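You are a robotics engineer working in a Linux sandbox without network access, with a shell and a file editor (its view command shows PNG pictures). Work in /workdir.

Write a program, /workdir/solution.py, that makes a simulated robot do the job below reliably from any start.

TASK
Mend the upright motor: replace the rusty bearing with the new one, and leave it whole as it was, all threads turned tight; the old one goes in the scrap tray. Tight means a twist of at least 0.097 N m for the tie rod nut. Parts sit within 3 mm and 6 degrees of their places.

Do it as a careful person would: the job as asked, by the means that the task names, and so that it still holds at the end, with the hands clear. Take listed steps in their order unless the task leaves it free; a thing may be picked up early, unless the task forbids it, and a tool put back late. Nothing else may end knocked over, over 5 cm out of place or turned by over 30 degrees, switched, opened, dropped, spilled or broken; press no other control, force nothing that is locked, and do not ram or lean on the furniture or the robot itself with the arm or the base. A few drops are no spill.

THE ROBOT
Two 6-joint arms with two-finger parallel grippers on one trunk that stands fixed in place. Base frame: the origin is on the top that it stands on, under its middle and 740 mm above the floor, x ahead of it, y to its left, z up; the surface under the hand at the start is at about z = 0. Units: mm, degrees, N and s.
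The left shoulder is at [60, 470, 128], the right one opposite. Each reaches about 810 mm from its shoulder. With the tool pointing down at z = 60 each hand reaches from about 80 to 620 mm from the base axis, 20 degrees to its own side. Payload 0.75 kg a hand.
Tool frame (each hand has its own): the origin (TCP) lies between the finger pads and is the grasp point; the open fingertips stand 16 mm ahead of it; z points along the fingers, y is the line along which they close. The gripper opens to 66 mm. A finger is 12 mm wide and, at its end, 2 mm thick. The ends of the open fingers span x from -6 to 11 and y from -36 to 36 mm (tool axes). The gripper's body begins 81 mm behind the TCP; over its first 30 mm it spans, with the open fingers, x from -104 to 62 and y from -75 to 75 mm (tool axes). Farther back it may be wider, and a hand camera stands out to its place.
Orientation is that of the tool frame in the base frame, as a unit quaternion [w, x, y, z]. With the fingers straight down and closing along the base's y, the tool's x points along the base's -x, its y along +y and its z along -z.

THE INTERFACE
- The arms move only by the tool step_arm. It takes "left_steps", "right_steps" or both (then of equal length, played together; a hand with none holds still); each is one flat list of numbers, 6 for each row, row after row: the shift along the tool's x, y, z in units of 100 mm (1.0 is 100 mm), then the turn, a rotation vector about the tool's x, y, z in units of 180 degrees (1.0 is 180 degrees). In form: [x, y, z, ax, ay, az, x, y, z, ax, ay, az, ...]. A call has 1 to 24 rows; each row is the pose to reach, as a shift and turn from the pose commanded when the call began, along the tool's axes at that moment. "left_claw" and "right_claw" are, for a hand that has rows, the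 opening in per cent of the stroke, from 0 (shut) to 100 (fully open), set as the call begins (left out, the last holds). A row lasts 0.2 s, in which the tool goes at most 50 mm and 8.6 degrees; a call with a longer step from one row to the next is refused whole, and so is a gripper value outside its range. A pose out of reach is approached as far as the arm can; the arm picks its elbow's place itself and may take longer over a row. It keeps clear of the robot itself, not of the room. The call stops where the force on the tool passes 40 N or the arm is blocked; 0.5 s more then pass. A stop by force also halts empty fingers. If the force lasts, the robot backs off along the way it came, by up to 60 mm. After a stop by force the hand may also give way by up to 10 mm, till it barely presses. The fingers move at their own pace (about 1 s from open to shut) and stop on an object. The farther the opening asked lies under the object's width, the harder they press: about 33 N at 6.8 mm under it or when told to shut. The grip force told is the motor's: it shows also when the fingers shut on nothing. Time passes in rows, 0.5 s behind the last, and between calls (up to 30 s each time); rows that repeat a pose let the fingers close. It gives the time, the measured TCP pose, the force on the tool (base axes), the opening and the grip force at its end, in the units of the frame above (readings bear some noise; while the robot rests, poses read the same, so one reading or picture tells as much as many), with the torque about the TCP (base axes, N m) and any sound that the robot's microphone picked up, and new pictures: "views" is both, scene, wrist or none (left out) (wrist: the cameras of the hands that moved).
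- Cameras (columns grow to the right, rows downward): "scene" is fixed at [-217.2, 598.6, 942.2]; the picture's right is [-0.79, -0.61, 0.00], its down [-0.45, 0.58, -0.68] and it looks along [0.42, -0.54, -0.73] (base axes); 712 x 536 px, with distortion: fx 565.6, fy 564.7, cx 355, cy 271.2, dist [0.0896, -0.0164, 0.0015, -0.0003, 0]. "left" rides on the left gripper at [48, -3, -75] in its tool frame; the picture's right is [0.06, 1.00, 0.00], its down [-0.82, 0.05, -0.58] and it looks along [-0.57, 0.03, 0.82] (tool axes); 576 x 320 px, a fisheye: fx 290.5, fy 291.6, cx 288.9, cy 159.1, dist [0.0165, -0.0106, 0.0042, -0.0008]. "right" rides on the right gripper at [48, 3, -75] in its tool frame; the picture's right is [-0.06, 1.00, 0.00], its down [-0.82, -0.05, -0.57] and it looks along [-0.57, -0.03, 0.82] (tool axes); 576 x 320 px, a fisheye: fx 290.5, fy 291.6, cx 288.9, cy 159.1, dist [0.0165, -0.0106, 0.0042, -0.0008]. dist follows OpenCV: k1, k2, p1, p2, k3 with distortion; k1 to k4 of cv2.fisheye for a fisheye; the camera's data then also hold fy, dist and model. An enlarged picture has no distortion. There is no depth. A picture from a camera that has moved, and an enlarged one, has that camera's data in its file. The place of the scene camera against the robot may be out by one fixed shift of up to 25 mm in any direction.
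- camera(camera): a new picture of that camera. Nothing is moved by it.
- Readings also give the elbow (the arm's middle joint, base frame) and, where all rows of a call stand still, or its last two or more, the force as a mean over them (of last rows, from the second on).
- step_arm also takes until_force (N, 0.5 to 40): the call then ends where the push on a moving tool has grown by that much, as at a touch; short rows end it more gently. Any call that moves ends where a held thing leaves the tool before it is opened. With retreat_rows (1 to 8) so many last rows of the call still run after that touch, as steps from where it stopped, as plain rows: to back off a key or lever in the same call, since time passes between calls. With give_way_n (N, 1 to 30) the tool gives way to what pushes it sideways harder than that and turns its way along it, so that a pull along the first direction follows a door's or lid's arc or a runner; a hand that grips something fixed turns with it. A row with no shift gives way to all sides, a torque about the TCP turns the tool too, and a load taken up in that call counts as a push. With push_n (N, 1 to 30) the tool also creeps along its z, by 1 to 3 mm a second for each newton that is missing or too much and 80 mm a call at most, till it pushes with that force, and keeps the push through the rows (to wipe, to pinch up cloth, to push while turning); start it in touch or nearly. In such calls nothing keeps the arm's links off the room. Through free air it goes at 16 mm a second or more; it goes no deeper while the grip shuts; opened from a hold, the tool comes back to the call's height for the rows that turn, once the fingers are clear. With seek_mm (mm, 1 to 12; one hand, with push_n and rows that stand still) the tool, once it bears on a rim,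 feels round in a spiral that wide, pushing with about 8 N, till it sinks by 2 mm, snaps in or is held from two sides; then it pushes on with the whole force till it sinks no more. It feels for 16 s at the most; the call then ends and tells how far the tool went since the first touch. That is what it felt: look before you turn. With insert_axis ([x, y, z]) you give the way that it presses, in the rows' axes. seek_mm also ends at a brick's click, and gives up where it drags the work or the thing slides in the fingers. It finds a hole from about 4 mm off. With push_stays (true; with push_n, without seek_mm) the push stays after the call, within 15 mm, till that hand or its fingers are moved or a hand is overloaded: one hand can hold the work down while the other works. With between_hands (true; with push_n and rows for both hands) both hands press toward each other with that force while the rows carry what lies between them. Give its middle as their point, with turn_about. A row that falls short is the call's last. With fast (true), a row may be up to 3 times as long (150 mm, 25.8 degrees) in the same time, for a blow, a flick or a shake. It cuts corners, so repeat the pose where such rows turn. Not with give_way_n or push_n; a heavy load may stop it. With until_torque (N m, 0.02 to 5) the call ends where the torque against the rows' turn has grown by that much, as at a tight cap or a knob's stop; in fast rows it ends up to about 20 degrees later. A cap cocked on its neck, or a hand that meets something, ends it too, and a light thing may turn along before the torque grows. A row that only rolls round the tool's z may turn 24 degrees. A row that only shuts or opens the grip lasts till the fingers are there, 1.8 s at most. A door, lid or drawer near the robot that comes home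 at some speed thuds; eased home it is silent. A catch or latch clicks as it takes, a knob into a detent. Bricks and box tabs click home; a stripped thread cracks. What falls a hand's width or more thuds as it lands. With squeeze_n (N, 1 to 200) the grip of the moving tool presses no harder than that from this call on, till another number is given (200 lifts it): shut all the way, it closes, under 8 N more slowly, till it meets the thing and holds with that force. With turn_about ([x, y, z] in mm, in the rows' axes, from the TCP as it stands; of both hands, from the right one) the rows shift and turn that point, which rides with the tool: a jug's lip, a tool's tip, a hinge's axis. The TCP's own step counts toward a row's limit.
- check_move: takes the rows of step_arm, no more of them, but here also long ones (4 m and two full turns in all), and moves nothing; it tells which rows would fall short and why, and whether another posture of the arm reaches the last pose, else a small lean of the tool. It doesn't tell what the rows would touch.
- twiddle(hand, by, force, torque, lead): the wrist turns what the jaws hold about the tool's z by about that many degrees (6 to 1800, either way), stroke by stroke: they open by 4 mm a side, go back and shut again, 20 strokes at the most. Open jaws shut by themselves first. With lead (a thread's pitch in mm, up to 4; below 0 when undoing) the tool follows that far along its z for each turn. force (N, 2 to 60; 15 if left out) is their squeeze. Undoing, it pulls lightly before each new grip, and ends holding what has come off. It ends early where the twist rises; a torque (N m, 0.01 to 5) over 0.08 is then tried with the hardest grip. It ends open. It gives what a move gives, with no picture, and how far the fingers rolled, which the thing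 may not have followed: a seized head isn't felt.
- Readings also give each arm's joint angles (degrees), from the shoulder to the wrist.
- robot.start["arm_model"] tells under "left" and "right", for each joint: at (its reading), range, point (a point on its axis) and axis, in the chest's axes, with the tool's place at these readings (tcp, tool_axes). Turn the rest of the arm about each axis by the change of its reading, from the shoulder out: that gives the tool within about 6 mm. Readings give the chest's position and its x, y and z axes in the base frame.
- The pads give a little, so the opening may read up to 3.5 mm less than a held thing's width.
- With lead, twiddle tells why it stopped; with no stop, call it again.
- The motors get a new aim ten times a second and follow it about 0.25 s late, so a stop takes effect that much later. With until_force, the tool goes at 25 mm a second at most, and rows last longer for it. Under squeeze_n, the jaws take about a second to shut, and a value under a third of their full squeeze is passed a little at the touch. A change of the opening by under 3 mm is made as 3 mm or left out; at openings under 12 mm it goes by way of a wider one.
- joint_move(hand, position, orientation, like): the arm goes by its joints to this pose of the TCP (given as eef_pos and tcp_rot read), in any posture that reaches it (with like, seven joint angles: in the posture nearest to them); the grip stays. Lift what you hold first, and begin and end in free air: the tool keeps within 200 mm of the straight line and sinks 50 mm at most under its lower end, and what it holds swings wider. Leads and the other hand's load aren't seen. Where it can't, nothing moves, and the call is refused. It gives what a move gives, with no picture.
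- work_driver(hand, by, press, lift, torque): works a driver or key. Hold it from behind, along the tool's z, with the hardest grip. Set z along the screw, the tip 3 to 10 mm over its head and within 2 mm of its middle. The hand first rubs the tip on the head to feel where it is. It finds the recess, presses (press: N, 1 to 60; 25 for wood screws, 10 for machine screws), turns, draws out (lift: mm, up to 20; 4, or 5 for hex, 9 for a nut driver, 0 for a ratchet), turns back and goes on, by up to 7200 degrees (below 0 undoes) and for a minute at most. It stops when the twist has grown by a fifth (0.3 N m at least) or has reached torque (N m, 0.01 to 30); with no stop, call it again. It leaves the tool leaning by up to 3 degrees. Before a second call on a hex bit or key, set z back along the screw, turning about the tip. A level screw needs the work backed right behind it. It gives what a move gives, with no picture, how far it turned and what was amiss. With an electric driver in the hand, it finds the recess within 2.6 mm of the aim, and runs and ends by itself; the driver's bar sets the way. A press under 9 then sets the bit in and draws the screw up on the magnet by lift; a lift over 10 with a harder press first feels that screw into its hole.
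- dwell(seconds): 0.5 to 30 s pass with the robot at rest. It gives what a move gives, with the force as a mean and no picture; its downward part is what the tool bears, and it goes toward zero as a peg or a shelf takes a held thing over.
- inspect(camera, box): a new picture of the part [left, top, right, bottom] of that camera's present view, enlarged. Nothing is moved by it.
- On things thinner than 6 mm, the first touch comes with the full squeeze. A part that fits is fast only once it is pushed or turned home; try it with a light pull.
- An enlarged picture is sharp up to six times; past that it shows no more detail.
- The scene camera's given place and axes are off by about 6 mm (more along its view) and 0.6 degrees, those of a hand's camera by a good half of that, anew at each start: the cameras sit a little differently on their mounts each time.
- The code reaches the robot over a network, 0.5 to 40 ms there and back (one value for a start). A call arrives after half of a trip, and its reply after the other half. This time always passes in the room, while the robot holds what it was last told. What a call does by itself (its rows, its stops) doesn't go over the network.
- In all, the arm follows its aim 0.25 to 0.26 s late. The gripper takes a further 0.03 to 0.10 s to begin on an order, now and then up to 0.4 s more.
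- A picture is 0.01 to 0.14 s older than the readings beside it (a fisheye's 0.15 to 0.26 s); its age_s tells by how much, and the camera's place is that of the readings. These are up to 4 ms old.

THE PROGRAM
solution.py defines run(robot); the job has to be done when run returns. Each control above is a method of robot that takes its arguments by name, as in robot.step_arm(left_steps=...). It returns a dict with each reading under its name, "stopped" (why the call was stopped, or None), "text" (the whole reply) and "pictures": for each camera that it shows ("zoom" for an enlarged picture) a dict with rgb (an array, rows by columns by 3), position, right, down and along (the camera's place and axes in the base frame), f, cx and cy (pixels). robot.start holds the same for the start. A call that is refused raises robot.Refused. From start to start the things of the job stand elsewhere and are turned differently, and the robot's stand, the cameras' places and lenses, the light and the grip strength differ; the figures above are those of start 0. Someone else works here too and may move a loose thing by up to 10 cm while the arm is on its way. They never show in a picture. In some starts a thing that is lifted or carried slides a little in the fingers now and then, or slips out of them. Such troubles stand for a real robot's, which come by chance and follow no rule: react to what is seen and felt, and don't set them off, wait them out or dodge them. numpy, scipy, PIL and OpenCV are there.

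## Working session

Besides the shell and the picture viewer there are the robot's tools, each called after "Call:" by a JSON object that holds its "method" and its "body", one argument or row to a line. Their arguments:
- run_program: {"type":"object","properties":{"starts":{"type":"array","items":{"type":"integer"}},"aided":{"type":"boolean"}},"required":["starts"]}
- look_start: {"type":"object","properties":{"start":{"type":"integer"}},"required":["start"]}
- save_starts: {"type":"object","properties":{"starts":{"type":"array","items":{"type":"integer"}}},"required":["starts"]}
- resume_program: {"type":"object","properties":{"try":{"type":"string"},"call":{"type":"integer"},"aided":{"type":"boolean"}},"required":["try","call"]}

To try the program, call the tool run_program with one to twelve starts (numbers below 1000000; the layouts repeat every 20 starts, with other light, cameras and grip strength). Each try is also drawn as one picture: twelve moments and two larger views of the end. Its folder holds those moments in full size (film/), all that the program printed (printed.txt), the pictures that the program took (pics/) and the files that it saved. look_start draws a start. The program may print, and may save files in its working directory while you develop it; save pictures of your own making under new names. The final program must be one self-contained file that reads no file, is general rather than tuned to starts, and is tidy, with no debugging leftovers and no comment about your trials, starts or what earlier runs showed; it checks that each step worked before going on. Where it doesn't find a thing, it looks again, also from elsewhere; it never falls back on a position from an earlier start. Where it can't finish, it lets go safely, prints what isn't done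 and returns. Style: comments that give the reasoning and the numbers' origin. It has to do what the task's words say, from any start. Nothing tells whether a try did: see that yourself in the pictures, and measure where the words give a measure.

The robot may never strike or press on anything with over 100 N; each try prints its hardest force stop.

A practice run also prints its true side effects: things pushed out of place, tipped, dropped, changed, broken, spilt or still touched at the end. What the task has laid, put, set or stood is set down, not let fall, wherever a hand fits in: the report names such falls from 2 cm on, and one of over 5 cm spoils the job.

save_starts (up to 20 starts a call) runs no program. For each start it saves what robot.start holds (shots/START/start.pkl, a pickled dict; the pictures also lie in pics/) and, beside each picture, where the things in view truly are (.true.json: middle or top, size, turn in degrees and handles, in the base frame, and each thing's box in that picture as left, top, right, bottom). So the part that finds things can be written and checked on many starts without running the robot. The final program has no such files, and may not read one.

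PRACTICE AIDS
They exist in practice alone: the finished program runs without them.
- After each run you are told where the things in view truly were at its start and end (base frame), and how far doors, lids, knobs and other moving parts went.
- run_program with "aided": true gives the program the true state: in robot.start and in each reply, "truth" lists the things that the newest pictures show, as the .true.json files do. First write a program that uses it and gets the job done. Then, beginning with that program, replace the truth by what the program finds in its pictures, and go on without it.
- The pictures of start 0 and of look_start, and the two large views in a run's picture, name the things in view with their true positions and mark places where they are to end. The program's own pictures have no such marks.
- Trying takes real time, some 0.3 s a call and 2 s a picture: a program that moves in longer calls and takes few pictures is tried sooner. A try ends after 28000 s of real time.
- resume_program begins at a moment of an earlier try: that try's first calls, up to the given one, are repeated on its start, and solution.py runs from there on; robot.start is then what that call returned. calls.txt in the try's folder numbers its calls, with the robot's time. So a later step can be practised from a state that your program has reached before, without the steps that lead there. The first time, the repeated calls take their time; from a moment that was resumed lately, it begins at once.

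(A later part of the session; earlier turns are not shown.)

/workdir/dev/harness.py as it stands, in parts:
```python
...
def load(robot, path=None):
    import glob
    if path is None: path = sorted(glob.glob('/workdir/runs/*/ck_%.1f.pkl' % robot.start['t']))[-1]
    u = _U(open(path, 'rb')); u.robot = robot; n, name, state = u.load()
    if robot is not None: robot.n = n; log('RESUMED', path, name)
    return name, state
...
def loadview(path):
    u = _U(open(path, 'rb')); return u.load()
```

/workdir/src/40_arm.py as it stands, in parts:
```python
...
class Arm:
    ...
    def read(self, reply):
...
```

```bash
cd /workdir; ls shots/0 shots/0/*; cat shots/0/pics/*scene*.true.json | head -c 3500; ls runs; ls runs/013* runs/014* runs/015*
```

```text
shots/0/start.pkl

shots/0:
pics
start.pkl

shots/0/pics:
000_left.json
000_left.png
000_left.true.json
000_right.json
000_right.png
000_right.true.json
000_scene.json
000_scene.png
000_scene.true.json
{"time_s": 0.0, "things": [{"name": "ribbed end shield", "centre": [200.0, 100.0, 139.0], "size": [156.0, 112.0, 28.0], "yaw": -90.0, "tilt": 0, "foot_top_z": [125.0, 153.0], "box": [312, 291, 373, 348]}, {"name": "new bearing", "centre": [27.0, -95.0, 6.0], "size": [35.0, 35.0, 11.0], "yaw": -101.0, "tilt": 0, "foot_top_z": [0.0, 11.0], "box": [461, 330, 469, 336]}, {"name": "tie rod nut", "centre": [200.0, 168.0, 142.0], "size": [15.0, 13.0, 11.0], "yaw": -90.0, "tilt": 0, "foot_top_z": [136.0, 147.0], "box": [314, 332, 322, 343]}, {"name": "tie rod nut", "centre": [200.0, 32.0, 142.0], "size": [15.0, 13.0, 11.0], "yaw": -90.0, "tilt": 0, "foot_top_z": [136.0, 147.0], "box": [361, 287, 369, 296]}, {"name": "scrap tray", "top": [213.0, -157.0, 4.0], "size": [128.0, 88.0], "yaw": -52.0}, {"name": "scrap tray", "centre":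 [213.0, -157.0, 16.0], "size": [140.0, 100.0, 32.0], "yaw": -52.0, "tilt": 0, "foot_top_z": [0.0, 32.0], "box": [388, 249, 437, 305]}, {"name": "leaflet", "centre": [567.0, 304.0, 133.0], "size": [420.0, 193.0, 265.0], "yaw": -88.0, "tilt": 0, "foot_top_z": [0.0, 265.0], "box": [-12, 166, 239, 438]}]}002_start1
003_start1
004_start0
005_start0
006_start0
007_start0
007_start3
007_start7
008_start0
008_start1
008_start11
008_start12
008_start17
008_start3
009_start0
009_start1
010_start0
011_start0
012_start0
013_start0
014_start0
015_start0
016_start0
017_start0
018_start0
019_start0
019_start17
019_start2
019_start3
020_start0
021_start0
022_start0
023_start0
024_start0
runs/013_start0:
01_off.jpg
01_off.view
02_up.jpg
02_up.view
03_held.jpg
03_held.view
04_put.jpg
04_put.view
05_off.jpg
05_off.view
06_up.jpg
06_up.view
07_held.jpg
07_held.view
08_put.jpg
08_put.view
09_hub.jpg
09_hub.view
calls.txt
ck_227.1.pkl
ck_413.0.pkl
ck_438.9.pkl
film
film.png
log.txt
pics
printed.txt
solution.py

runs/014_start0:
01_hub.jpg
01_hub.view
02_hub.jpg
02_hub.view
03_lifted.jpg
03_lifted.view
04_lifted.jpg
04_lifted.view
05_over.jpg
05_over.view
06_open.jpg
06_open.view
07_open.jpg
07_open.view
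08_open.jpg
08_open.view
09_open.jpg
09_open.view
10_open.jpg
10_open.view
11_open.jpg
11_open.view
12_open.jpg
12_open.view
13_open.jpg
13_open.view
14_open.jpg
14_open.view
15_open.jpg
15_open.view
calls.txt
ck_491.0.pkl
ck_535.3.pkl
film
film.png
log.txt
pics
printed.txt
scene.jpg
solution.py

runs/015_start0:
01_at.jpg
01_at.view
02_shut.jpg
02_shut.view
03_lifted.jpg
03_lifted.view
04_held.jpg
04_held.view
05_put.jpg
05_put.view
06_bare.jpg
06_bare.view
07_bare.jpg
07_bare.view
08_bare.jpg
08_bare.view
09_bare.jpg
09_bare.view
10_bare.jpg
10_bare.view
11_bare.jpg
11_bare.view
12_bare.jpg
12_bare.view
13_bare.jpg
13_bare.view
14_bare.jpg
14_bare.view
15_bare.jpg
15_bare.view
16_bare.jpg
16_bare.view
17_bare.jpg
17_bare.view
calls.txt
ck_548.0.pkl
ck_607.6.pkl
film
film.png
log.txt
pics
printed.txt
solution.py
```

View /workdir/start0/pics/000_scene.png

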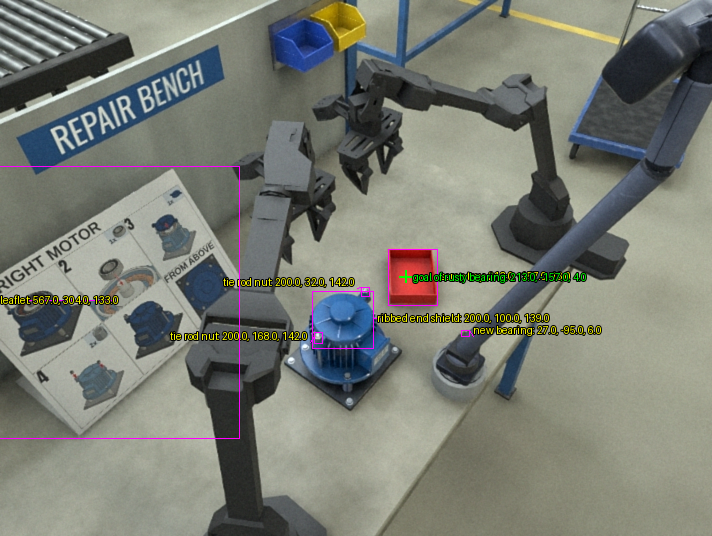

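```bash
cd /workdir; cat dev/mos.py; python3 dev/mos.py 4 0.6 $(for i in 0 1 2 3 4 5 6 7 8 9 10 11 12 13 14 15 16 17 18 19; do echo shots/$i/pics/000_scene.png; done); cp pics/a.png pics/scenes.png; python3 dev/mos.py 4 0.75 $(for i in 0 1 2 3 4 5 6 7 8 9; do echo shots/$i/pics/000_left.png shots/$i/pics/000_right.png; done); cp pics/a.png pics/hands.png
```

```text
import sys,glob
from PIL import Image, ImageDraw
def mos(ims,cols,out='/workdir/pics/a.png',labels=None,scale=1):
    ims=[Image.open(i) if isinstance(i,str) else Image.fromarray(i) for i in ims]
    if scale!=1: ims=[i.resize((int(i.size[0]*scale),int(i.size[1]*scale)),Image.LANCZOS) for i in ims]
    w=max(i.size[0] for i in ims); h=max(i.size[1] for i in ims)
    M=Image.new('RGB',(w*cols,h*((len(ims)+cols-1)//cols))); d=ImageDraw.Draw(M)
    for k,im in enumerate(ims):
        M.paste(im,((k%cols)*w,(k//cols)*h))
        if labels: d.text(((k%cols)*w+3,(k//cols)*h+3),str(labels[k]),fill=(255,255,0))
    M.save(out)
if __name__=='__main__':
    fs=sys.argv[3:]; mos(fs,int(sys.argv[1]),labels=[f.split('/')[-1] for f in fs],scale=float(sys.argv[2]))
```

View /workdir/pics/scenes.png

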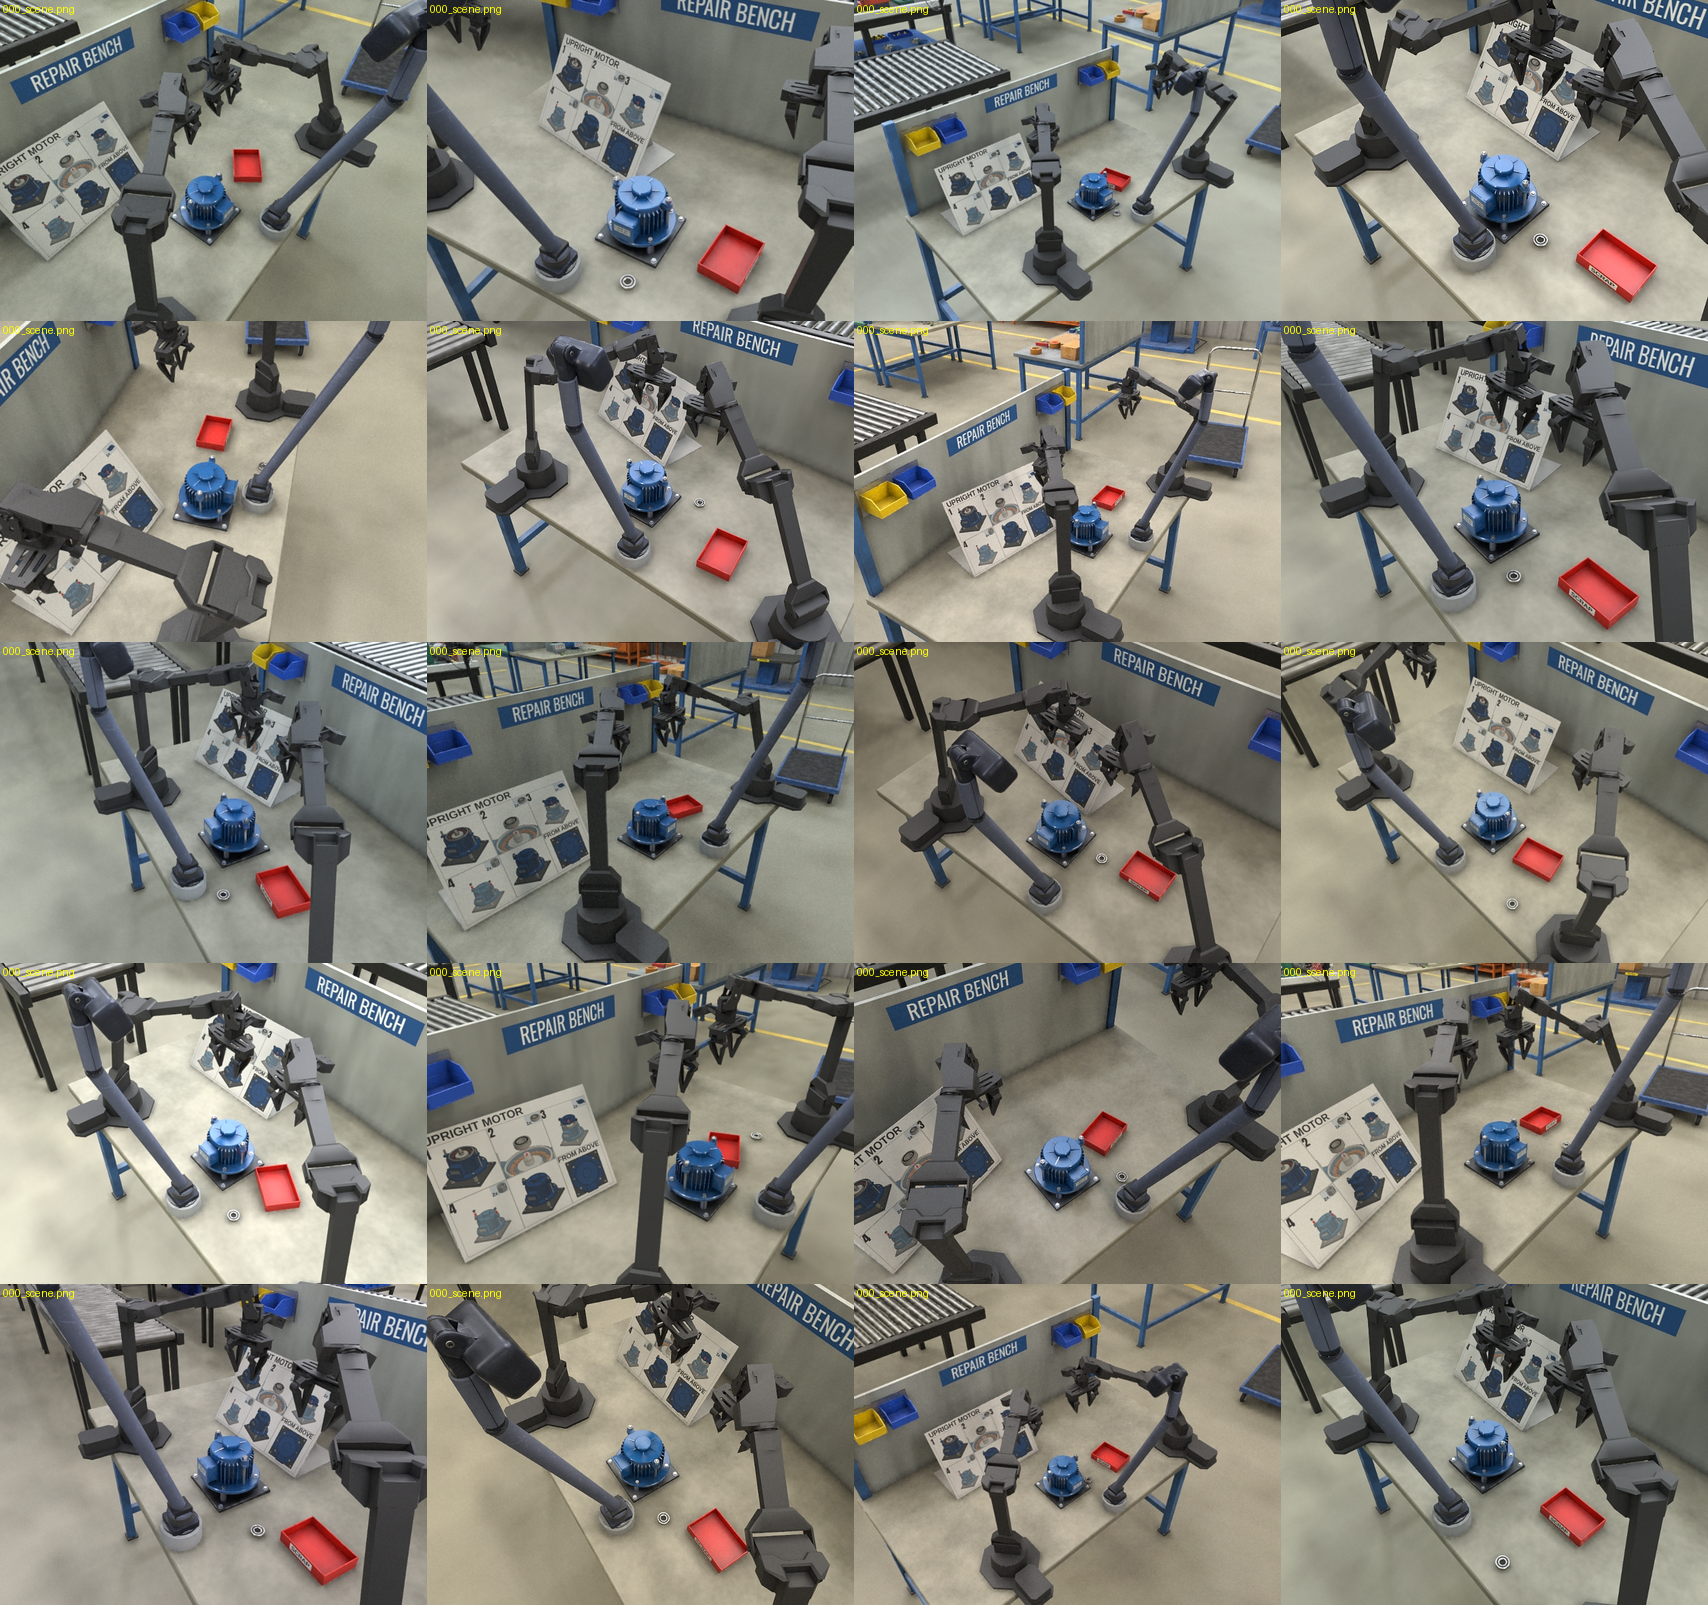

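View /workdir/pics/hands.png

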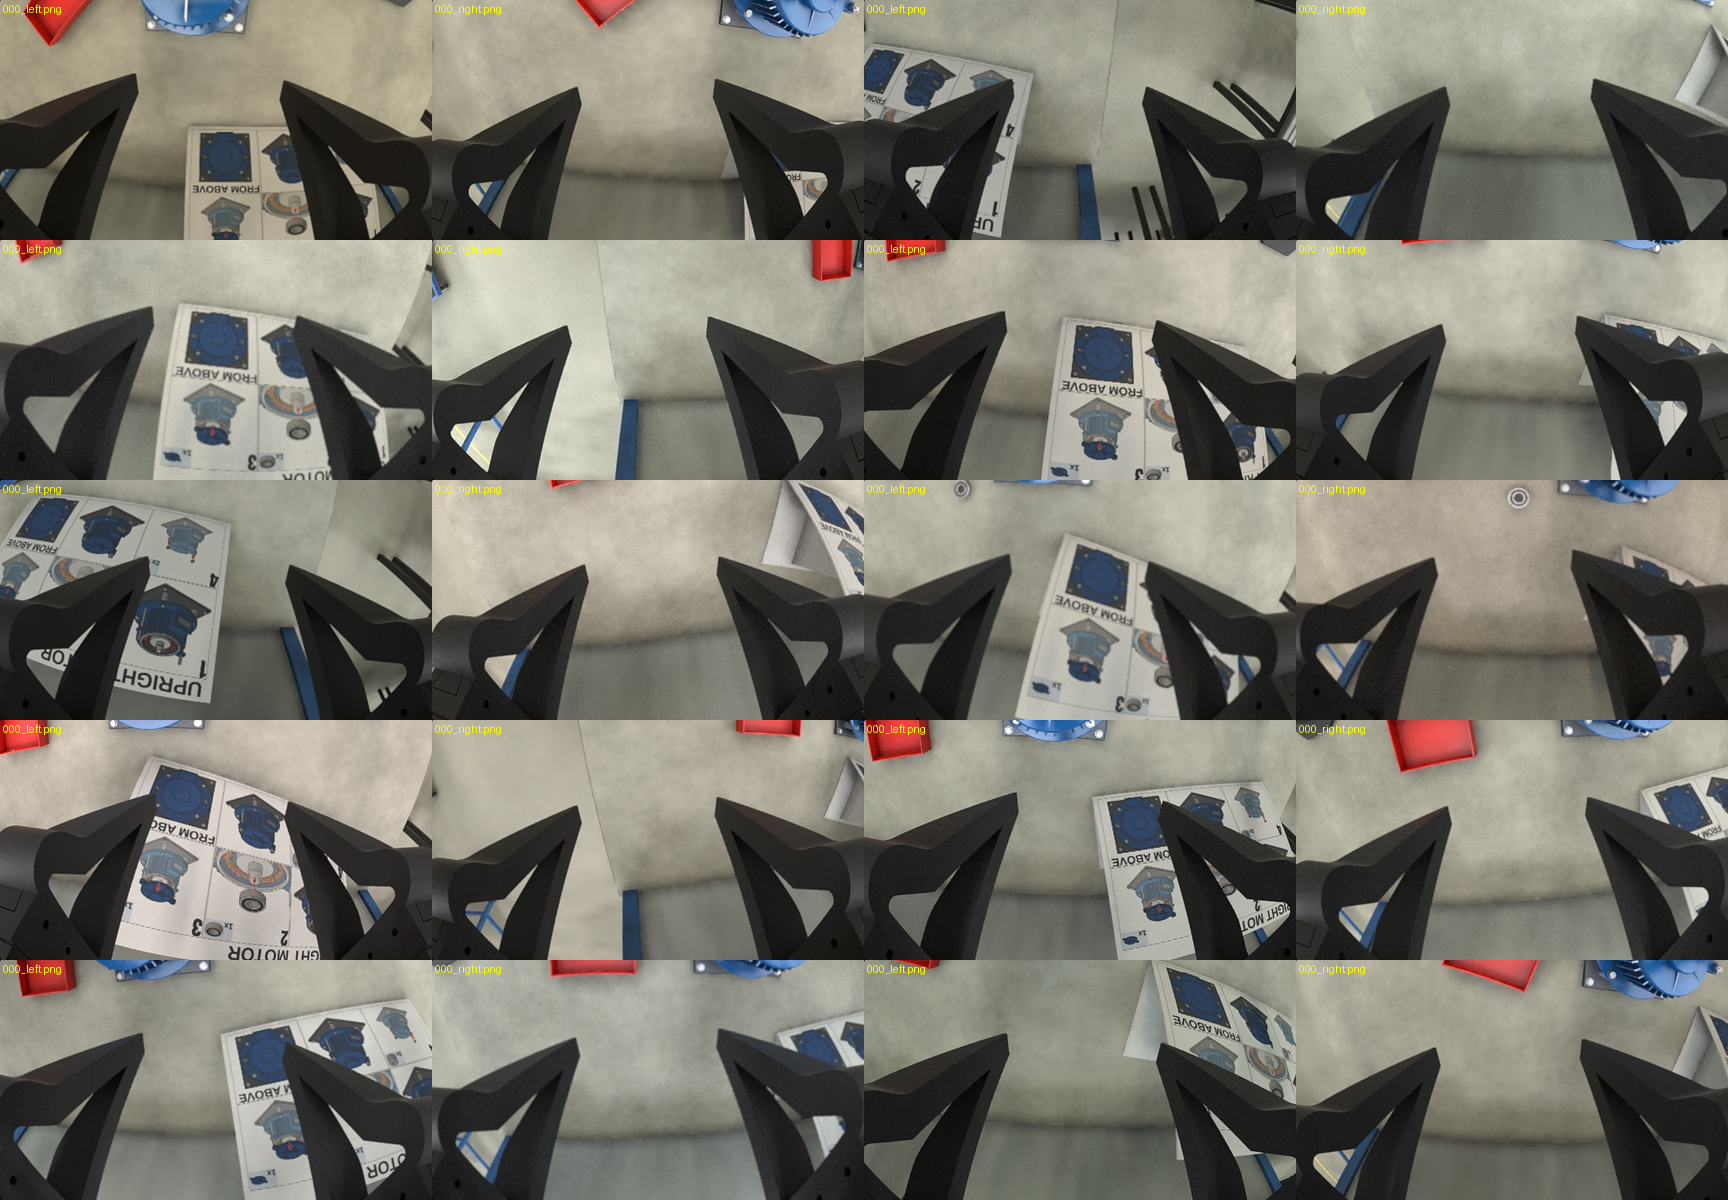

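```bash
cd /workdir; python3 - <<'E'
import pickle,numpy as np,json
np.set_printoptions(precision=2,suppress=True,linewidth=200)
s=pickle.load(open('shots/0/start.pkl','rb'))
for side in('left','right'):
    m=s['arm_model'][side]
    for k in m: print(side,k,np.array(m[k]).tolist())
print([k for k in s])
for i in range(20):
    s=pickle.load(open(f'shots/{i}/start.pkl','rb'))
    T=json.load(open(f'shots/{i}/pics/000_scene.true.json'))['things']
    l=[t for t in T if t['name']=='leaflet'][0]; tr=[t for t in T if t['name']=='scrap tray'][-1]
    print(i,s['left_eef_pos'],s['right_eef_pos'],s['chest position'],l['centre'],l['yaw'],tr['yaw'],np.array(s['arm_model']['left']['point'][0]))
E
cat runs/019_start*/printed.txt | head -30; grep -l "body" runs/*/log.txt runs/*/printed.txt | head; grep -h "body" runs/*/log.txt runs/*/printed.txt | cut -c1-420 | head -8
```

```text
left at [59.69, 11.13, 0.0, 61.16, 0.06, 109.03, 59.36]
left range [[-175.0, 175.0], [-104.0, 70.0], [0.0, 0.0], [2.0, 178.0], [-175.0, 175.0], [-105.0, 126.0], [-175.0, 175.0]]
left point [[60.0, 470.0, -48.0], [60.0, 470.0, 0.0], [60.0, 470.0, 0.0], [118.7, 369.6, 282.9], [214.9, 205.1, 343.7], [262.9, 122.8, 374.2], [261.6, 124.9, 269.5]]
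left axis [[0.0, 0.0, -1.0], [0.8633, 0.5047, 0.0], [0.0, 0.0, 0.0], [0.8633, 0.5047, 0.0], [-0.4807, 0.8224, -0.3043], [0.8635, 0.5044, -0.001], [0.0124, -0.0193, 0.9997]]
left slides [False, False, False, False, False, False, False]
left tcp [260.5, 126.7, 174.5]
left tool_axes [[-0.9999, 0.0052, 0.0117], [0.0054, 0.9998, 0.0193], [-0.0116, 0.0193, -0.9997]]
right at [60.72, 22.66, 0.0, 43.74, 0.08, 114.82, 60.25]
right range [[-175.0, 175.0], [-104.0, 70.0], [0.0, 0.0], [2.0, 178.0], [-175.0, 175.0], [-105.0, 126.0], [-175.0, 175.0]]
right point [[60.0, -470.0, -48.0], [60.0, -470.0, 0.0], [60.0, -470.0, 0.0], [143.4, -321.3, 253.9], [233.0, -161.4, 334.0], [277.8, -81.5, 374.1], [276.6, -83.3, 269.3]]
right axis [[0.0, 0.0, 1.0], [-0.8722, 0.4891, 0.0], [0.0, 0.0, 0.0], [-0.8722, 0.4891, 0.0], [0.4481, 0.7993, 0.4004], [-0.8725, 0.4886, 0.0012], [-0.0114, -0.0179, -0.9998]]
right slides [False, False, False, False, False, False, False]
right tcp [275.6, -85.0, 174.4]
right tool_axes [[-0.9999, -0.0078, 0.0108], [-0.008, 0.9998, -0.0178], [-0.0106, -0.0179, -0.9998]]
['stopped', 'text', 't', 'left_eef_pos', 'left_tcp_rot', 'left_wrist_force', 'left_ft_torque', 'left_width', 'left_grasp_force', 'left_joint angles', 'left_elbow', 'right_eef_pos', 'right_tcp_rot', 'right_wrist_force', 'right_ft_torque', 'right_width', 'right_grasp_force', 'right_joint angles', 'right_elbow', 'chest position', 'chest axes', 'pictures', 'arm_model']
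0 [260.5, 126.7, 302.3] [275.5, -84.9, 302.6] [-0.0, -0.0, 128.1] [567.0, 304.0, 133.0] -88.0 -52.0 [ 60. 470. -48.]
1 [300.1, 469.3, 323.8] [363.9, -399.4, 304.4] [0.1, -0.1, 128.0] [460.0, 180.0, 133.0] -104.0 -5.0 [ 60. 470. -48.]
2 [315.5, 275.5, 303.8] [299.9, -469.6, 324.0] [-0.0, 0.1, 127.8] [510.0, 430.0, 133.0] -90.0 -165.0 [ 60. 470. -48.]
3 [279.2, 77.2, 302.0] [259.8, -126.0, 303.4] [-0.1, -0.1, 127.9] [481.0, 256.0, 133.0] -93.0 -90.0 [ 60. 470. -48.]
4 [300.3, 469.7, 324.1] [302.8, -182.5, 303.2] [-0.1, 0.0, 128.0] [411.0, 279.0, 133.0] -103.0 -90.0 [ 60. 470. -48.]
5 [311.4, 169.1, 302.9] [282.9, -55.1, 301.9] [-0.1, -0.0, 128.2] [515.0, 328.0, 133.0] -104.0 -174.0 [ 60. 470. -48.]
6 [296.6, 194.6, 303.7] [300.4, -469.5, 324.2] [-0.1, 0.0, 128.0] [479.0, 272.0, 133.0] -104.0 -90.0 [ 60. 470. -48.]
7 [260.9, 126.3, 303.1] [281.1, -62.7, 301.8] [-0.1, -0.1, 128.1] [439.0, 403.0, 133.0] -77.0 -90.0 [ 60. 470. -48.]
8 [289.0, 205.1, 303.7] [280.3, -65.8, 301.9] [0.0, 0.0, 128.0] [444.0, 422.0, 133.0] -76.0 -97.0 [ 60. 470. -48.]
9 [306.9, 176.4, 303.3] [273.1, -93.2, 302.4] [-0.2, 0.1, 128.1] [393.0, 489.0, 133.0] -95.0 70.0 [ 60. 470. -48.]
10 [303.0, 182.6, 303.5] [282.4, -56.8, 302.0] [-0.0, 0.0, 127.9] [457.0, 277.0, 133.0] -100.0 -90.0 [ 60. 470. -48.]
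11 [300.7, 469.5, 344.0] [303.1, -289.0, 348.1] [0.1, 0.1, 128.0] [485.0, 229.0, 133.0] -85.0 103.0 [ 60. 470. -48.]
12 [259.8, 127.2, 303.0] [264.7, -114.8, 303.1] [0.0, -0.0, 128.1] [501.0, 328.0, 133.0] -85.0 62.0 [ 60. 470. -48.]
13 [279.4, 74.4, 302.3] [289.8, -203.0, 303.9] [0.0, 0.1, 128.0] [531.0, 356.0, 133.0] -103.0 116.0 [ 60. 470. -48.]
14 [314.2, 276.7, 303.9] [300.4, -470.0, 324.2] [0.3, 0.0, 128.0] [388.0, 444.0, 133.0] -72.0 -74.0 [ 60. 470. -48.]
15 [312.4, 167.1, 303.2] [279.4, -68.8, 302.0] [-0.0, -0.1, 128.0] [411.0, 497.0, 133.0] -72.0 -90.0 [ 60. 470. -48.]
16 [296.6, 193.7, 303.7] [274.4, -89.8, 302.7] [-0.1, -0.1, 128.0] [460.0, 245.0, 133.0] -86.0 -90.0 [ 60. 470. -48.]
17 [291.6, 201.3, 335.9] [275.4, -84.1, 302.5] [0.2, 0.0, 128.0] [447.0, 373.0, 133.0] -85.0 -90.0 [ 60. 470. -48.]
18 [282.8, 213.8, 304.2] [278.7, -73.1, 301.9] [0.0, -0.3, 128.2] [526.0, 256.0, 133.0] -89.0 -172.0 [ 60. 470. -48.]
19 [261.5, 124.5, 302.8] [267.5, -107.7, 302.5] [-0.2, 0.1, 128.0] [492.0, 343.0, 133.0] -93.0 -90.0 [ 60. 470. -48.]
left [ 60. 470.   0.] [76.9, 76.9, 77.2] -64.8
right [  60. -470.    0.] [76.9, 76.9, 77.2] -64.8
left [ 60.2 470.    0. ] [76.9, 76.9, 77.2] -65.6
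right [  60.2 -470.     0. ] [77.2, 76.9, 77.2] -64.8
left [ 60.  470.1   0. ] [76.9, 76.9, 77.2] -65.6
right [  60.  -469.9    0. ] [76.9, 76.9, 77.2] -65.6
left [ 59.9 469.9   0. ] [76.9, 76.9, 76.9] -64.8
right [  59.9 -470.1    0. ] [76.9, 76.9, 77.2] -64.8
runs/016_start0/log.txt
runs/017_start0/log.txt
runs/018_start0/log.txt
215 170 -80 [ 78.98 -36.32 124.48   0.    91.89  -1.07] left hand would fall short: row 1 (row 1: the arm would meet the robot's body; short by 16.0 mm and 5.0 degrees; no clear posture reaches the last pose from here; it does with the tool turned by [-3.0
215 170 10 [ 78.96 -36.34 124.49   0.05  91.86  88.92] left hand would fall short: row 1 (row 1: the arm would meet the robot's body; short by 21.0 mm and 1.0 degrees; no clear posture reaches the last pose from here; it does with the tool turned by [-12.
215 170 100 None left hand would fall short: row 1 (row 1: the arm would meet the robot's body; short by 17.0 mm and 7.0 degrees; no clear posture reaches the last pose from here; it does with the tool turned by [-12.
215 200 -80 [ 78.98 -30.28 120.75   0.    89.58  -1.06] left hand would fall short: row 1 (row 1: the arm would meet the robot's body; short by 16.0 mm and 5.0 degrees; no clear posture reaches the last pose from here; it does with the tool turned by [-3.0
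215 200 10 [ 78.97 -30.31 120.77   0.05  89.54  88.92] left hand would fall short: row 1 (row 1: the arm would meet the robot's body; short by 20.0 mm and 1.0 degrees; no clear posture reaches the last pose from here; it does with the tool turned by [-12.
215 200 100 None left hand would fall short: row 1 (row 1: the arm would meet the robot's body; short by 17.0 mm and 7.0 degrees; no clear posture reaches the last pose from here; it does with the tool turned by [-12.
215 230 -80 [ 78.98 -24.39 116.53   0.    87.91  -1.06] left hand would fall short: row 1 (row 1: the arm would meet the robot's body; short by 18.0 mm and 6.0 degrees; no clear posture reaches the last pose from here; it does with the tool turned by [-3.0
215 230 10 [ 78.97 -24.41 116.55   0.05  87.87  88.93] left hand would fall short: row 1 (row 1: the arm would meet the robot's body; short by 20.0 mm and 1.0 degrees; no clear posture reaches the last pose from here; it does with the tool turned by [-12.
```

```bash
cd /workdir; grep -h "CALL" runs/*/log.txt | sed -e 's/.*-> //' | cut -c1-330 | sed -e 's/[0-9.-]\+/N/g' | sort | uniq -c | sort -rn | head -20; grep -h "joints allow" runs/*/calls.txt runs/*/log.txt runs/*/printed.txt | head -3; python3 - <<'E'
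import pickle,numpy as np,json
s=pickle.load(open('shots/0/start.pkl','rb')); print(s['text'][:1500])
for i in range(20):
    T=json.load(open(f'shots/{i}/pics/000_scene.true.json'))['things']
    l=[t for t in T if t['name']=='leaflet'][0]; a=np.radians(l['yaw']); u=np.array([np.cos(a),np.sin(a)]); v=np.array([-u[1],u[0]]); c=np.array(l['centre'][:2])
    print(i,l['size'],[(c+k*u*l['size'][0]/2-v*l['size'][1]/2).round().tolist() for k in(1,-1)],[t['name'] for t in T if t['name'] not in('leaflet','scrap tray','tie rod nut','new bearing','ribbed end shield')])
E
cat runs/023_start0/printed.txt | head -30
```

```text
     38 left joints allow a turn about the tool's z of: [N, N]
      2 None | t: N / fingers rolled: N / strokes: N
      1 right joints allow a turn about the tool's z of: [N, N]
      1 it turns too hard, or the strokes slip, at about N N m | t: N / fingers rolled: N / strokes: N / stopped: it turns too hard, or the strokes slip, at about N N m
   CALL 1 step_arm {} -> right joints allow a turn about the tool's z of: [160.0, -180.0]
   CALL 2 step_arm {} -> left joints allow a turn about the tool's z of: [240.0, -100.0]
   CALL 3 step_arm {} -> left joints allow a turn about the tool's z of: [240.0, -100.0]
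t: 0.0
left_eef_pos: [260.5, 126.7, 302.3]
left_tcp_rot: [-0.006, 0.003, 1.0, 0.01]
left_wrist_force: [0.3, -0.2, 0.6]
left_ft_torque: [0.0, 0.0, -0.01]
left_width: 65.9
left_grasp_force: 0.0
left_joint angles: [59.7, 11.1, 0.0, 61.2, 0.1, 109.0, 59.4]
left_elbow: [118.8, 370.1, 410.9]
right_eef_pos: [275.5, -84.9, 302.6]
right_tcp_rot: [-0.005, -0.004, 1.0, -0.009]
right_wrist_force: [1.2, -0.4, 0.7]
right_ft_torque: [0.0, 0.0, 0.03]
right_width: 65.9
right_grasp_force: 0.0
right_joint angles: [60.7, 22.7, 0.0, 43.7, 0.1, 114.8, 60.3]
right_elbow: [143.1, -320.8, 382.0]
chest position: [-0.0, -0.0, 128.1]
chest axes: [[1.0, 0.0, 0.0], [0.0, 1.0, 0.0], [0.0, 0.0, 1.0]]
0 [420.0, 193.0, 265.0] [[478.0, 91.0], [463.0, 511.0]] []
1 [420.0, 193.0, 265.0] [[316.0, -0.0], [417.0, 407.0]] []
2 [420.0, 193.0, 265.0] [[414.0, 220.0], [414.0, 640.0]] []
3 [420.0, 193.0, 265.0] [[374.0, 51.0], [396.0, 471.0]] []
4 [420.0, 193.0, 265.0] [[270.0, 96.0], [364.0, 505.0]] []
5 [420.0, 193.0, 265.0] [[371.0, 148.0], [472.0, 555.0]] []
6 [420.0, 193.0, 265.0] [[335.0, 92.0], [436.0, 499.0]] []
7 [420.0, 193.0, 265.0] [[392.0, 177.0], [298.0, 586.0]] []
8 [420.0, 193.0, 265.0] [[401.0, 195.0], [300.0, 602.0]] []
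9 [420.0, 193.0, 265.0] [[279.0, 288.0], [315.0, 707.0]] []
10 [420.0, 193.0, 265.0] [[325.0, 87.0], [398.0, 501.0]] []
11 [420.0, 193.0, 265.0] [[407.0, 11.0], [371.0, 430.0]] []
12 [420.0, 193.0, 265.0] [[423.0, 110.0], [387.0, 529.0]] []
13 [420.0, 193.0, 265.0] [[390.0, 173.0], [484.0, 582.0]] []
14 [420.0, 193.0, 265.0] [[361.0, 214.0], [231.0, 614.0]] []
15 [420.0, 193.0, 265.0] [[384.0, 267.0], [254.0, 667.0]] []
16 [420.0, 193.0, 265.0] [[378.0, 29.0], [349.0, 448.0]] []
17 [420.0, 193.0, 265.0] [[369.0, 155.0], [333.0, 574.0]] []
18 [420.0, 193.0, 265.0] [[433.0, 44.0], [426.0, 464.0]] []
19 [420.0, 193.0, 265.0] [[385.0, 138.0], [407.0, 558.0]] []
```

```bash
cd /workdir; for r in 020 021 022; do echo "== $r"; cut -c1-170 runs/${r}_start0/log.txt | grep -v "^   CALL" | tail -64 | head -64; done 2>/dev/null | head -120; python3 - <<'E'
exec(open('/workdir/dev/lib.py').read())
import glob
for f in sorted(glob.glob('runs/01[345]_start0/*.view'))[:45]:
    v,t,m,w=loadview(f); print(f[5:],v.size,v.f.round(),t.p.round(),round(t.yaw),w,end=' | ')
E
```

```text
== 020
shut q6 161.3 lag [ 0.03 -0.48  0.    0.28 -0.46  0.17] tw 0.05 w 12.2 g 32.7 [-1.06  5.08 -1.5 ] [ -0.46 -66.8  143.43] -90.2
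rolled q6 -138.3 lag [-0.02 -0.21  0.04  0.1  -0.37 -0.22] tw -0.12 w 12.2 g 33.2 [-0.2 -1.6  2.5] [ -1.56 -67.64 142.74] -29.8
   TRUE tie rod nut [200.0, 168.0, 149.0] [15.0, 13.0, 11.0] yaw 149.0 tilt 0
   TRUE tie rod nut [200.0, 32.0, 147.0] [15.0, 13.0, 11.0] yaw 151.0 tilt 0
fix  0.54 370 [ 0.15  0.    0.22 -0.15  0.07 -0.16] [ -0.03 -68.5  142.72]
shut q6 161.6 lag [ 0.15 -0.32 -0.11  0.2  -0.19  0.02] tw -0.07 w 12.2 g 33.0 [-1.36  3.6  -0.83] [ -0.03 -67.39 143.35] -90.0
rolled q6 -138.0 lag [ 0.08 -0.24  0.19  0.2  -0.51 -0.34] tw -0.13 w 12.2 g 32.7 [-0.1 -0.8  2. ] [ -0.84 -67.59 142.45] -29.7
   TRUE tie rod nut [200.0, 168.0, 149.0] [15.0, 13.0, 11.0] yaw 149.0 tilt 0
   TRUE tie rod nut [200.0, 32.0, 146.0] [15.0, 13.0, 11.0] yaw -149.0 tilt 0
fix  0.54 372 [-0.14  0.16 -0.2  -0.05 -0.04 -0.02] [  0.02 -69.15 142.23]
shut q6 161.7 lag [ 0.09 -0.23 -0.11  0.33  0.01 -0.09] tw 0.05 w 12.2 g 33.4 [ 0.12  0.05 -0.3 ] [ -0.33 -68.36 141.95] -90.0
rolled q6 -137.9 lag [ 0.18 -0.22  0.26  0.18 -0.49 -0.51] tw -0.09 w 12.2 g 33.1 [ 1.2 -1.7  1.8] [ -0.55 -68.23 140.97] -29.5
   TRUE tie rod nut [200.0, 168.0, 149.0] [15.0, 13.0, 11.0] yaw 149.0 tilt 0
   TRUE tie rod nut [200.0, 32.0, 145.0] [15.0, 13.0, 11.0] yaw -89.0 tilt 0
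fix  0.54 370 [ 0.06 -0.2  -0.19  0.13  0.03  0.14] [  0.35 -69.4  140.95]
shut q6 161.3 lag [ 0.1  -0.36  0.13  0.27 -0.26  0.05] tw -0.01 w 12.2 g 32.8 [-0.59  1.76 -0.86] [ -0.21 -67.56 140.96] -90.2
rolled q6 -138.2 lag [-0.01 -0.22  0.29  0.37 -0.39 -0.44] tw -0.07 w 12.2 g 33.2 [ 1.4 -6.5  6.3] [ -0.81 -67.93 139.85] -29.9
   TRUE tie rod nut [200.0, 168.0, 149.0] [15.0, 13.0, 11.0] yaw 149.0 tilt 0
   TRUE tie rod nut [200.0, 32.0, 144.0] [15.0, 13.0, 11.0] yaw -29.0 tilt 0
fix  0.55 373 [ 0.02 -0.02  0.17  0.03  0.02 -0.01] [ -0.01 -69.02 139.52]
shut q6 161.5 lag [ 0.11 -0.36  0.19  0.18 -0.32  0.22] tw -0.02 w 12.2 g 32.8 [ 0.06 -1.06 -0.4 ] [ -0.27 -67.49 140.43] -90.1
rolled q6 -137.6 lag [ 0.06 -0.27  0.37  0.17 -0.42 -0.63] tw -0.16 w 12.2 g 32.9 [-0.2 -5.3  5.4] [ -0.71 -67.95 139.03] -29.3
   TRUE tie rod nut [200.0, 168.0, 149.0] [15.0, 13.0, 11.0] yaw 149.0 tilt 0
   TRUE tie rod nut [200.0, 32.0, 143.0] [15.0, 13.0, 11.0] yaw 31.0 tilt 0
fix  0.54 370 [-0.03 -0.04 -0.24  0.06 -0.07  0.05] [ -0.12 -68.34 138.88]
shut q6 161.2 lag [ 0.11 -0.45  0.3   0.28 -0.4   0.05] tw -0.01 w 12.2 g 33.1 [-1.52  3.05 -0.42] [ -0.24 -68.52 138.89] -90.3
rolled q6 -138.3 lag [ 0.18 -0.13  0.13  0.3  -0.13 -0.41] tw -0.08 w 12.2 g 33.5 [ 1.  -3.2  3.9] [  0.26 -68.55 137.58] -29.8
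   TRUE tie rod nut [200.0, 168.0, 149.0] [15.0, 13.0, 11.0] yaw 149.0 tilt 0
   TRUE tie rod nut [200.0, 32.0, 142.0] [15.0, 13.0, 11.0] yaw 90.0 tilt 0
CHECKPOINT nearly call 485 t 583.1
fix  0.55 369 [-0.04  0.19  0.31 -0.18 -0.02 -0.09] [  0.15 -68.34 137.49]
shut q6 161.3 lag [ 0.15 -0.33  0.04  0.24  0.02  0.4 ] tw 0.12 w 12.2 g 33.3 [-0.07 -0.68 -0.39] [ -0.35 -68.22 138.02] -90.3
r q6 152.2 lag [ 0.16 -0.23  0.27  0.19 -0.24 -0.49] tw -0.11 w 12.2 g 32.9 [ 1.  -5.9  6.3] [ -0.42 -68.24 138.02] -99.4
r q6 142.1 lag [ 0.15 -0.29  0.33  0.21 -0.33 -0.37] tw -0.13 w 12.2 g 33.1 [ 1.3 -5.7  5.1] [ -0.39 -68.22 137.92] -109.5
r q6 132.0 lag [ 0.17 -0.31  0.37  0.14 -0.38 -0.35] tw -0.11 w 12.2 g 33.1 [ 0.7 -5.8  6.2] [ -0.48 -68.22 137.93] -119.5
r q6 122.2 lag [ 0.14 -0.25  0.28  0.21 -0.31 -0.5 ] tw -0.11 w 12.2 g 32.5 [ 0.8 -4.   2.5] [ -0.43 -68.14 137.92] -129.4
r q6 112.1 lag [ 0.16 -0.21  0.18  0.16 -0.19 -0.44] tw -0.14 w 12.2 g 33.2 [ 2.  -4.7  6.4] [ -0.41 -68.18 137.82] -139.4
r q6 102.2 lag [ 0.12 -0.23  0.22  0.23 -0.26 -0.51] tw -0.11 w 12.2 g 33.2 [ 0.9 -4.7  3.3] [ -0.47 -68.18 137.82] -149.4
r q6 92.1 lag [ 0.09 -0.23  0.22  0.31 -0.28 -0.46] tw -0.12 w 12.2 g 33.0 [ 1.8 -2.2  2.4] [ -0.43 -68.09 137.82] -159.5
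r q6 82.1 lag [ 0.16 -0.19  0.15  0.15 -0.2  -0.44] tw -0.12 w 12.2 g 32.8 [ 0.9 -4.8  2.9] [ -0.45 -68.15 137.73] -169.4
r q6 72.1 lag [ 0.12 -0.2   0.15  0.25 -0.21 -0.4 ] tw -0.10 w 12.2 g 32.8 [ 1.7 -4.6  4. ] [ -0.41 -68.17 137.72] -179.5
r q6 62.0 lag [ 0.13 -0.2   0.16  0.24 -0.25 -0.29] tw -0.11 w 12.2 g 33.0 [-0.2 -4.9  3.5] [ -0.41 -68.09 137.72] 170.4
r q6 52.0 lag [ 0.15 -0.15  0.07  0.2  -0.13 -0.32] tw -0.11 w 12.2 g 33.5 [-1.2 -0.5  2.2] [ -0.42 -68.15 137.62] 160.5
r q6 41.9 lag [ 0.16 -0.27  0.24  0.18 -0.38 -0.18] tw -0.14 w 12.2 g 32.9 [0.3 0.3 0.4] [ -0.45 -68.04 137.63] 150.3
r q6 31.9 lag [ 0.15 -0.17  0.1   0.24 -0.19 -0.2 ] tw -0.09 w 12.2 g 32.9 [ 0.2 -1.   3.9] [ -0.34 -68.1  137.62] 140.3
r q6 21.9 lag [ 0.13 -0.19  0.1   0.27 -0.19 -0.25] tw -0.11 w 12.2 g 33.1 [ 0.1 -3.   4.1] [ -0.35 -68.12 137.52] 130.4
r q6 12.2 lag [ 0.19 -0.17  0.08  0.15 -0.2  -0.49] tw -0.09 w 12.2 g 33.1 [ 0.2 -1.3  1.7] [ -0.4  -68.05 137.53] 120.7
r q6 2.2 lag [ 0.18 -0.19  0.1   0.2  -0.21 -0.55] tw -0.11 w 12.2 g 33.0 [0.5 0.4 2.9] [ -0.32 -68.07 137.53] 110.7
r q6 -8.3 lag [ 0.16 -0.18  0.07  0.26 -0.18 -0.05] tw -0.10 w 12.2 g 33.0 [-0.6 -0.1  1.1] [ -0.33 -68.08 137.42] 100.2
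r q6 -18.1 lag [ 0.2  -0.2   0.1   0.16 -0.22 -0.18] tw -0.10 w 12.2 g 33.4 [ 0.3 -0.1  0.9] [ -0.39 -68.1  137.43] 90.4
r q6 -27.8 lag [ 0.19 -0.19  0.09  0.23 -0.19 -0.46] tw -0.14 w 12.2 g 33.0 [ 0.  -0.2  0.8] [ -0.3  -68.1  137.43] 80.6
r q6 -37.9 lag [ 0.16 -0.17  0.05  0.3  -0.13 -0.44] tw -0.23 w 12.2 g 33.1 [ 1.  -4.6  3.7] [ -0.31 -68.1  137.42] 70.6
r q6 -47.5 lag [ 0.17 -0.23  0.14  0.23 -0.2  -0.78] tw -0.35 w 12.2 g 33.2 [-0.9 -0.5  0.7] [ -0.47 -68.29 137.43] 60.9
r q6 -57.2 lag [ 0.2  -0.19  0.06  0.19 -0.08 -1.16] tw -0.47 w 12.2 g 32.6 [ 0.5 -2.4  2.9] [ -0.4  -68.31 137.33] 51.4
r q6 -67.6 lag [ 0.27 -0.19  0.04  0.35 -0.23 -0.68] tw -0.36 w 13.1 g 32.9 [-1.1  1.4  0.8] [  0.49 -67.33 137.22] 40.9
r q6 -77.4 lag [ 0.43 -0.22  0.11  0.32 -0.29 -0.92] tw -0.31 w 13.4 g 33.3 [-0.6  2.6  0.2] [  1.55 -67.01 137.32] 31.3
r q6 -87.9 lag [ 0.55 -0.18  0.05  0.5  -0.03 -0.39] tw -0.04 w 12.5 g 33.2 [ 1.8 -1.5  0.8] [  3.3  -67.13 137.3 ] 20.9
r q6 -97.6 lag [ 0.68 -0.21  0.09  0.64  0.21 -0.68] tw -0.14 w 11.5 g 33.1 [1.8 1.2 0.7] [  5.14 -67.66 137.29] 11.3
r q6 -107.7 lag [ 0.78 -0.21  0.1   0.63  0.46 -0.6 ] tw -0.13 w 11.2 g 33.0 [ 3.1 -4.2  0.8] [  6.16 -68.3  137.38] 1.3
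r q6 -117.1 lag [ 0.87 -0.29  0.24  0.6   0.65 -1.21] tw -0.53 w 10.9 g 32.7 [ 0.2  0.8 -0.2] [  7.17 -69.35 137.48] -8.0
r q6 -127.3 lag [ 0.79 -0.26  0.15  0.66  1.44 -1.02] tw -0.20 w 8.3 g 33.5 [ 2.3 -3.7 -0.2] [  7.57 -71.88 137.26] -18.2
r q6 -138.0 lag [ 0.8  -0.34  0.3   0.49  1.64 -0.29] tw -0.09 w 6.4 g 32.5 [ 2.3 -2.7 -1.3] [  7.57 -73.34 137.47] -28.9
   TRUE tie rod nut [200.0, 168.0, 149.0] [15.0, 13.0, 11.0] yaw 149.0 tilt 0
   TRUE tie rod nut [200.0, 32.0, 141.0] [15.0, 13.0, 11.0] yaw -126.0 tilt 0
== 021
(200, 32, 200) A mean [-0.51  0.04  2.44 -0.38  0.17 -0.11  0.07  0.3   0.01 -0.25  0.04  0.16]
                 sd [0.79 0.62 0.94 0.19 0.11 0.15 0.1  0.12 0.19 0.08 0.12 0.12]
(200, 32, 200) B mean [ 0.21 -0.17  2.46 -0.55  0.15  0.1   0.16  0.34 -0.03 -0.3   0.17  0.04]
                 sd [0.35 0.6  1.21 0.12 0.05 0.08 0.06 0.09 0.24 0.05 0.23 0.06]
(200, 32, 200) C mean [ 0.4   0.19  2.7  -0.57  0.06  0.17  0.17  0.44 -0.17 -0.21  0.3   0.03]
                 sd [0.63 0.37 1.17 0.24 0.06 0.09 0.09 0.13 0.13 0.09 0.15 0.07]
(200, 168, 200) A mean [ 1.27 -0.69  0.81 -0.13 -0.02  0.04  0.15 -0.12  0.28 -0.04 -0.05  0.15]
                 sd [0.55 0.46 0.21 0.08 0.08 0.11 0.08 0.05 0.08 0.06 0.08 0.06]
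(200, 168, 200) B mean [ 0.31 -0.55  0.2  -0.11  0.08 -0.17  0.1  -0.08  0.08 -0.11  0.04  0.27]
                 sd [0.51 0.54 0.28 0.07 0.11 0.11 0.09 0.05 0.11 0.07 0.09 0.07]
(200, 168, 200) C mean [ 0.77 -0.05  0.66 -0.08  0.02 -0.08  0.16 -0.03  0.13 -0.04 -0.04  0.23]
                 sd [0.69 0.55 0.74 0.11 0.12 0.17 0.07 0.19 0.12 0.1  0.08 0.21]
== 022
013_start0/01_off.view [576 576] [1351. 1351.] [200. 168. 169.] -90 25.9 | 013_start0/02_up.view [576 576] [1351. 1351.] [200. 168. 190.] -90 25.9 | 013_start0/03_held.view [576 576] [1351. 1351.] [172. 271.  46.] -90 25.9 | 013_start0/04_put.view [576 576] [1351. 1351.] [170. 271.  15.] -90 26.2 | 013_start0/05_off.view [576 576] [1351. 1351.] [200.  31. 167.] -90 12.2 | 013_start0/06_up.view [576 576] [1351. 1351.] [199.  32. 186.] -90 12.2 | 013_start0/07_held.view [576 576] [1351. 1351.] [221. 270.  44.] -90 12.2 | 013_start0/08_put.view [576 576] [1351. 1351.] [222. 269.  18.] -90 25.9 | 013_start0/09_hub.view [576 320] [290. 292.] [200. 100. 198.] 180 65.9 | 014_start0/01_hub.view [576 320] [290. 292.] [200. 100. 157.] 180 65.9 | 014_start0/02_hub.view [576 320] [290. 292.] [200. 100. 157.] 180 46.7 | 014_start0/03_lifted.view [576 320] [290. 292.] [200. 100. 181.] 180 46.7 | 014_start0/04_lifted.view [576 320] [290. 292.] [199. 100. 222.] 180 46.7 | 014_start0/05_over.view [576 320] [290. 292.] [331. 229.  62.] -180 46.7 | 014_start0/06_open.view [576 320] [290. 292.] [199.  99. 216.] -180 65.6 | 014_start0/07_open.view [576 576] [722. 722.] [199.  99. 216.] -180 65.6 | 014_start0/08_open.view [576 320] [290. 292.] [202. 100. 179.] -180 65.6 | 014_start0/09_open.view [576 576] [722. 722.] [202. 100. 179.] -180 65.6 | 014_start0/10_open.view [576 320] [290. 292.] [200.  99. 181.] 90 65.6 | 014_start0/11_open.view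 [576 576] [722. 722.] [200.  99. 181.] 90 65.6 | 014_start0/12_open.view [576 320] [290. 292.] [181. 117. 175.] 135 65.6 | 014_start0/13_open.view [576 576] [756. 756.] [181. 117. 175.] 135 65.6 | 014_start0/14_open.view [576 320] [290. 292.] [219. 118. 176.] 45 65.6 | 014_start0/15_open.view [576 576] [755. 755.] [219. 118. 176.] 45 65.6 | 015_start0/01_at.view [576 576] [772. 772.] [200. 100. 154.] 90 49.6 | 015_start0/02_shut.view [576 576] [772. 772.] [200. 100. 154.] 90 33.9 | 015_start0/03_lifted.view [576 576] [772. 772.] [200. 101. 179.] 90 33.9 | 015_start0/04_held.view [576 576] [772. 772.] [124. 215. 232.] 152 33.9 | 015_start0/05_put.view [576 576] [772. 772.] [114. 251. 118.] 167 49.9 | 015_start0/06_bare.view [576 320] [290. 292.] [127. 194. 323.] 156 65.9 | 015_start0/07_bare.view [576 576] [708. 708.] [127. 194. 323.] 156 65.9 | 015_start0/08_bare.view [576 320] [290. 292.] [132. 186. 288.] 158 65.9 | 015_start0/09_bare.view [576 576] [717. 717.] [132. 186. 288.] 158 65.9 | 015_start0/10_bare.view [576 320] [290. 292.] [138. 178. 287.] 70 65.9 | 015_start0/11_bare.view [576 576] [650. 650.] [138. 178. 287.] 70 65.9 | 015_start0/12_bare.view [576 320] [290. 292.] [143. 201. 270.] 117 65.9 | 015_start0/13_bare.view [576 576] [771. 771.] [143. 201. 270.] 117 65.9 | 015_start0/14_bare.view [576 320] [290. 292.] [182. 184. 262.] 29 65.9 | 015_start0/15_bare.view [576 576] [632. 632.] [182. 184. 262.] 29 65.9 | 015_start0/16_bare.view [576 320] [290. 292.] [157. 214. 242.] 106 65.9 | 015_start0/17_bare.view [576 576] [750. 750.] [157. 214. 242.] 106 65.9 | 
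```

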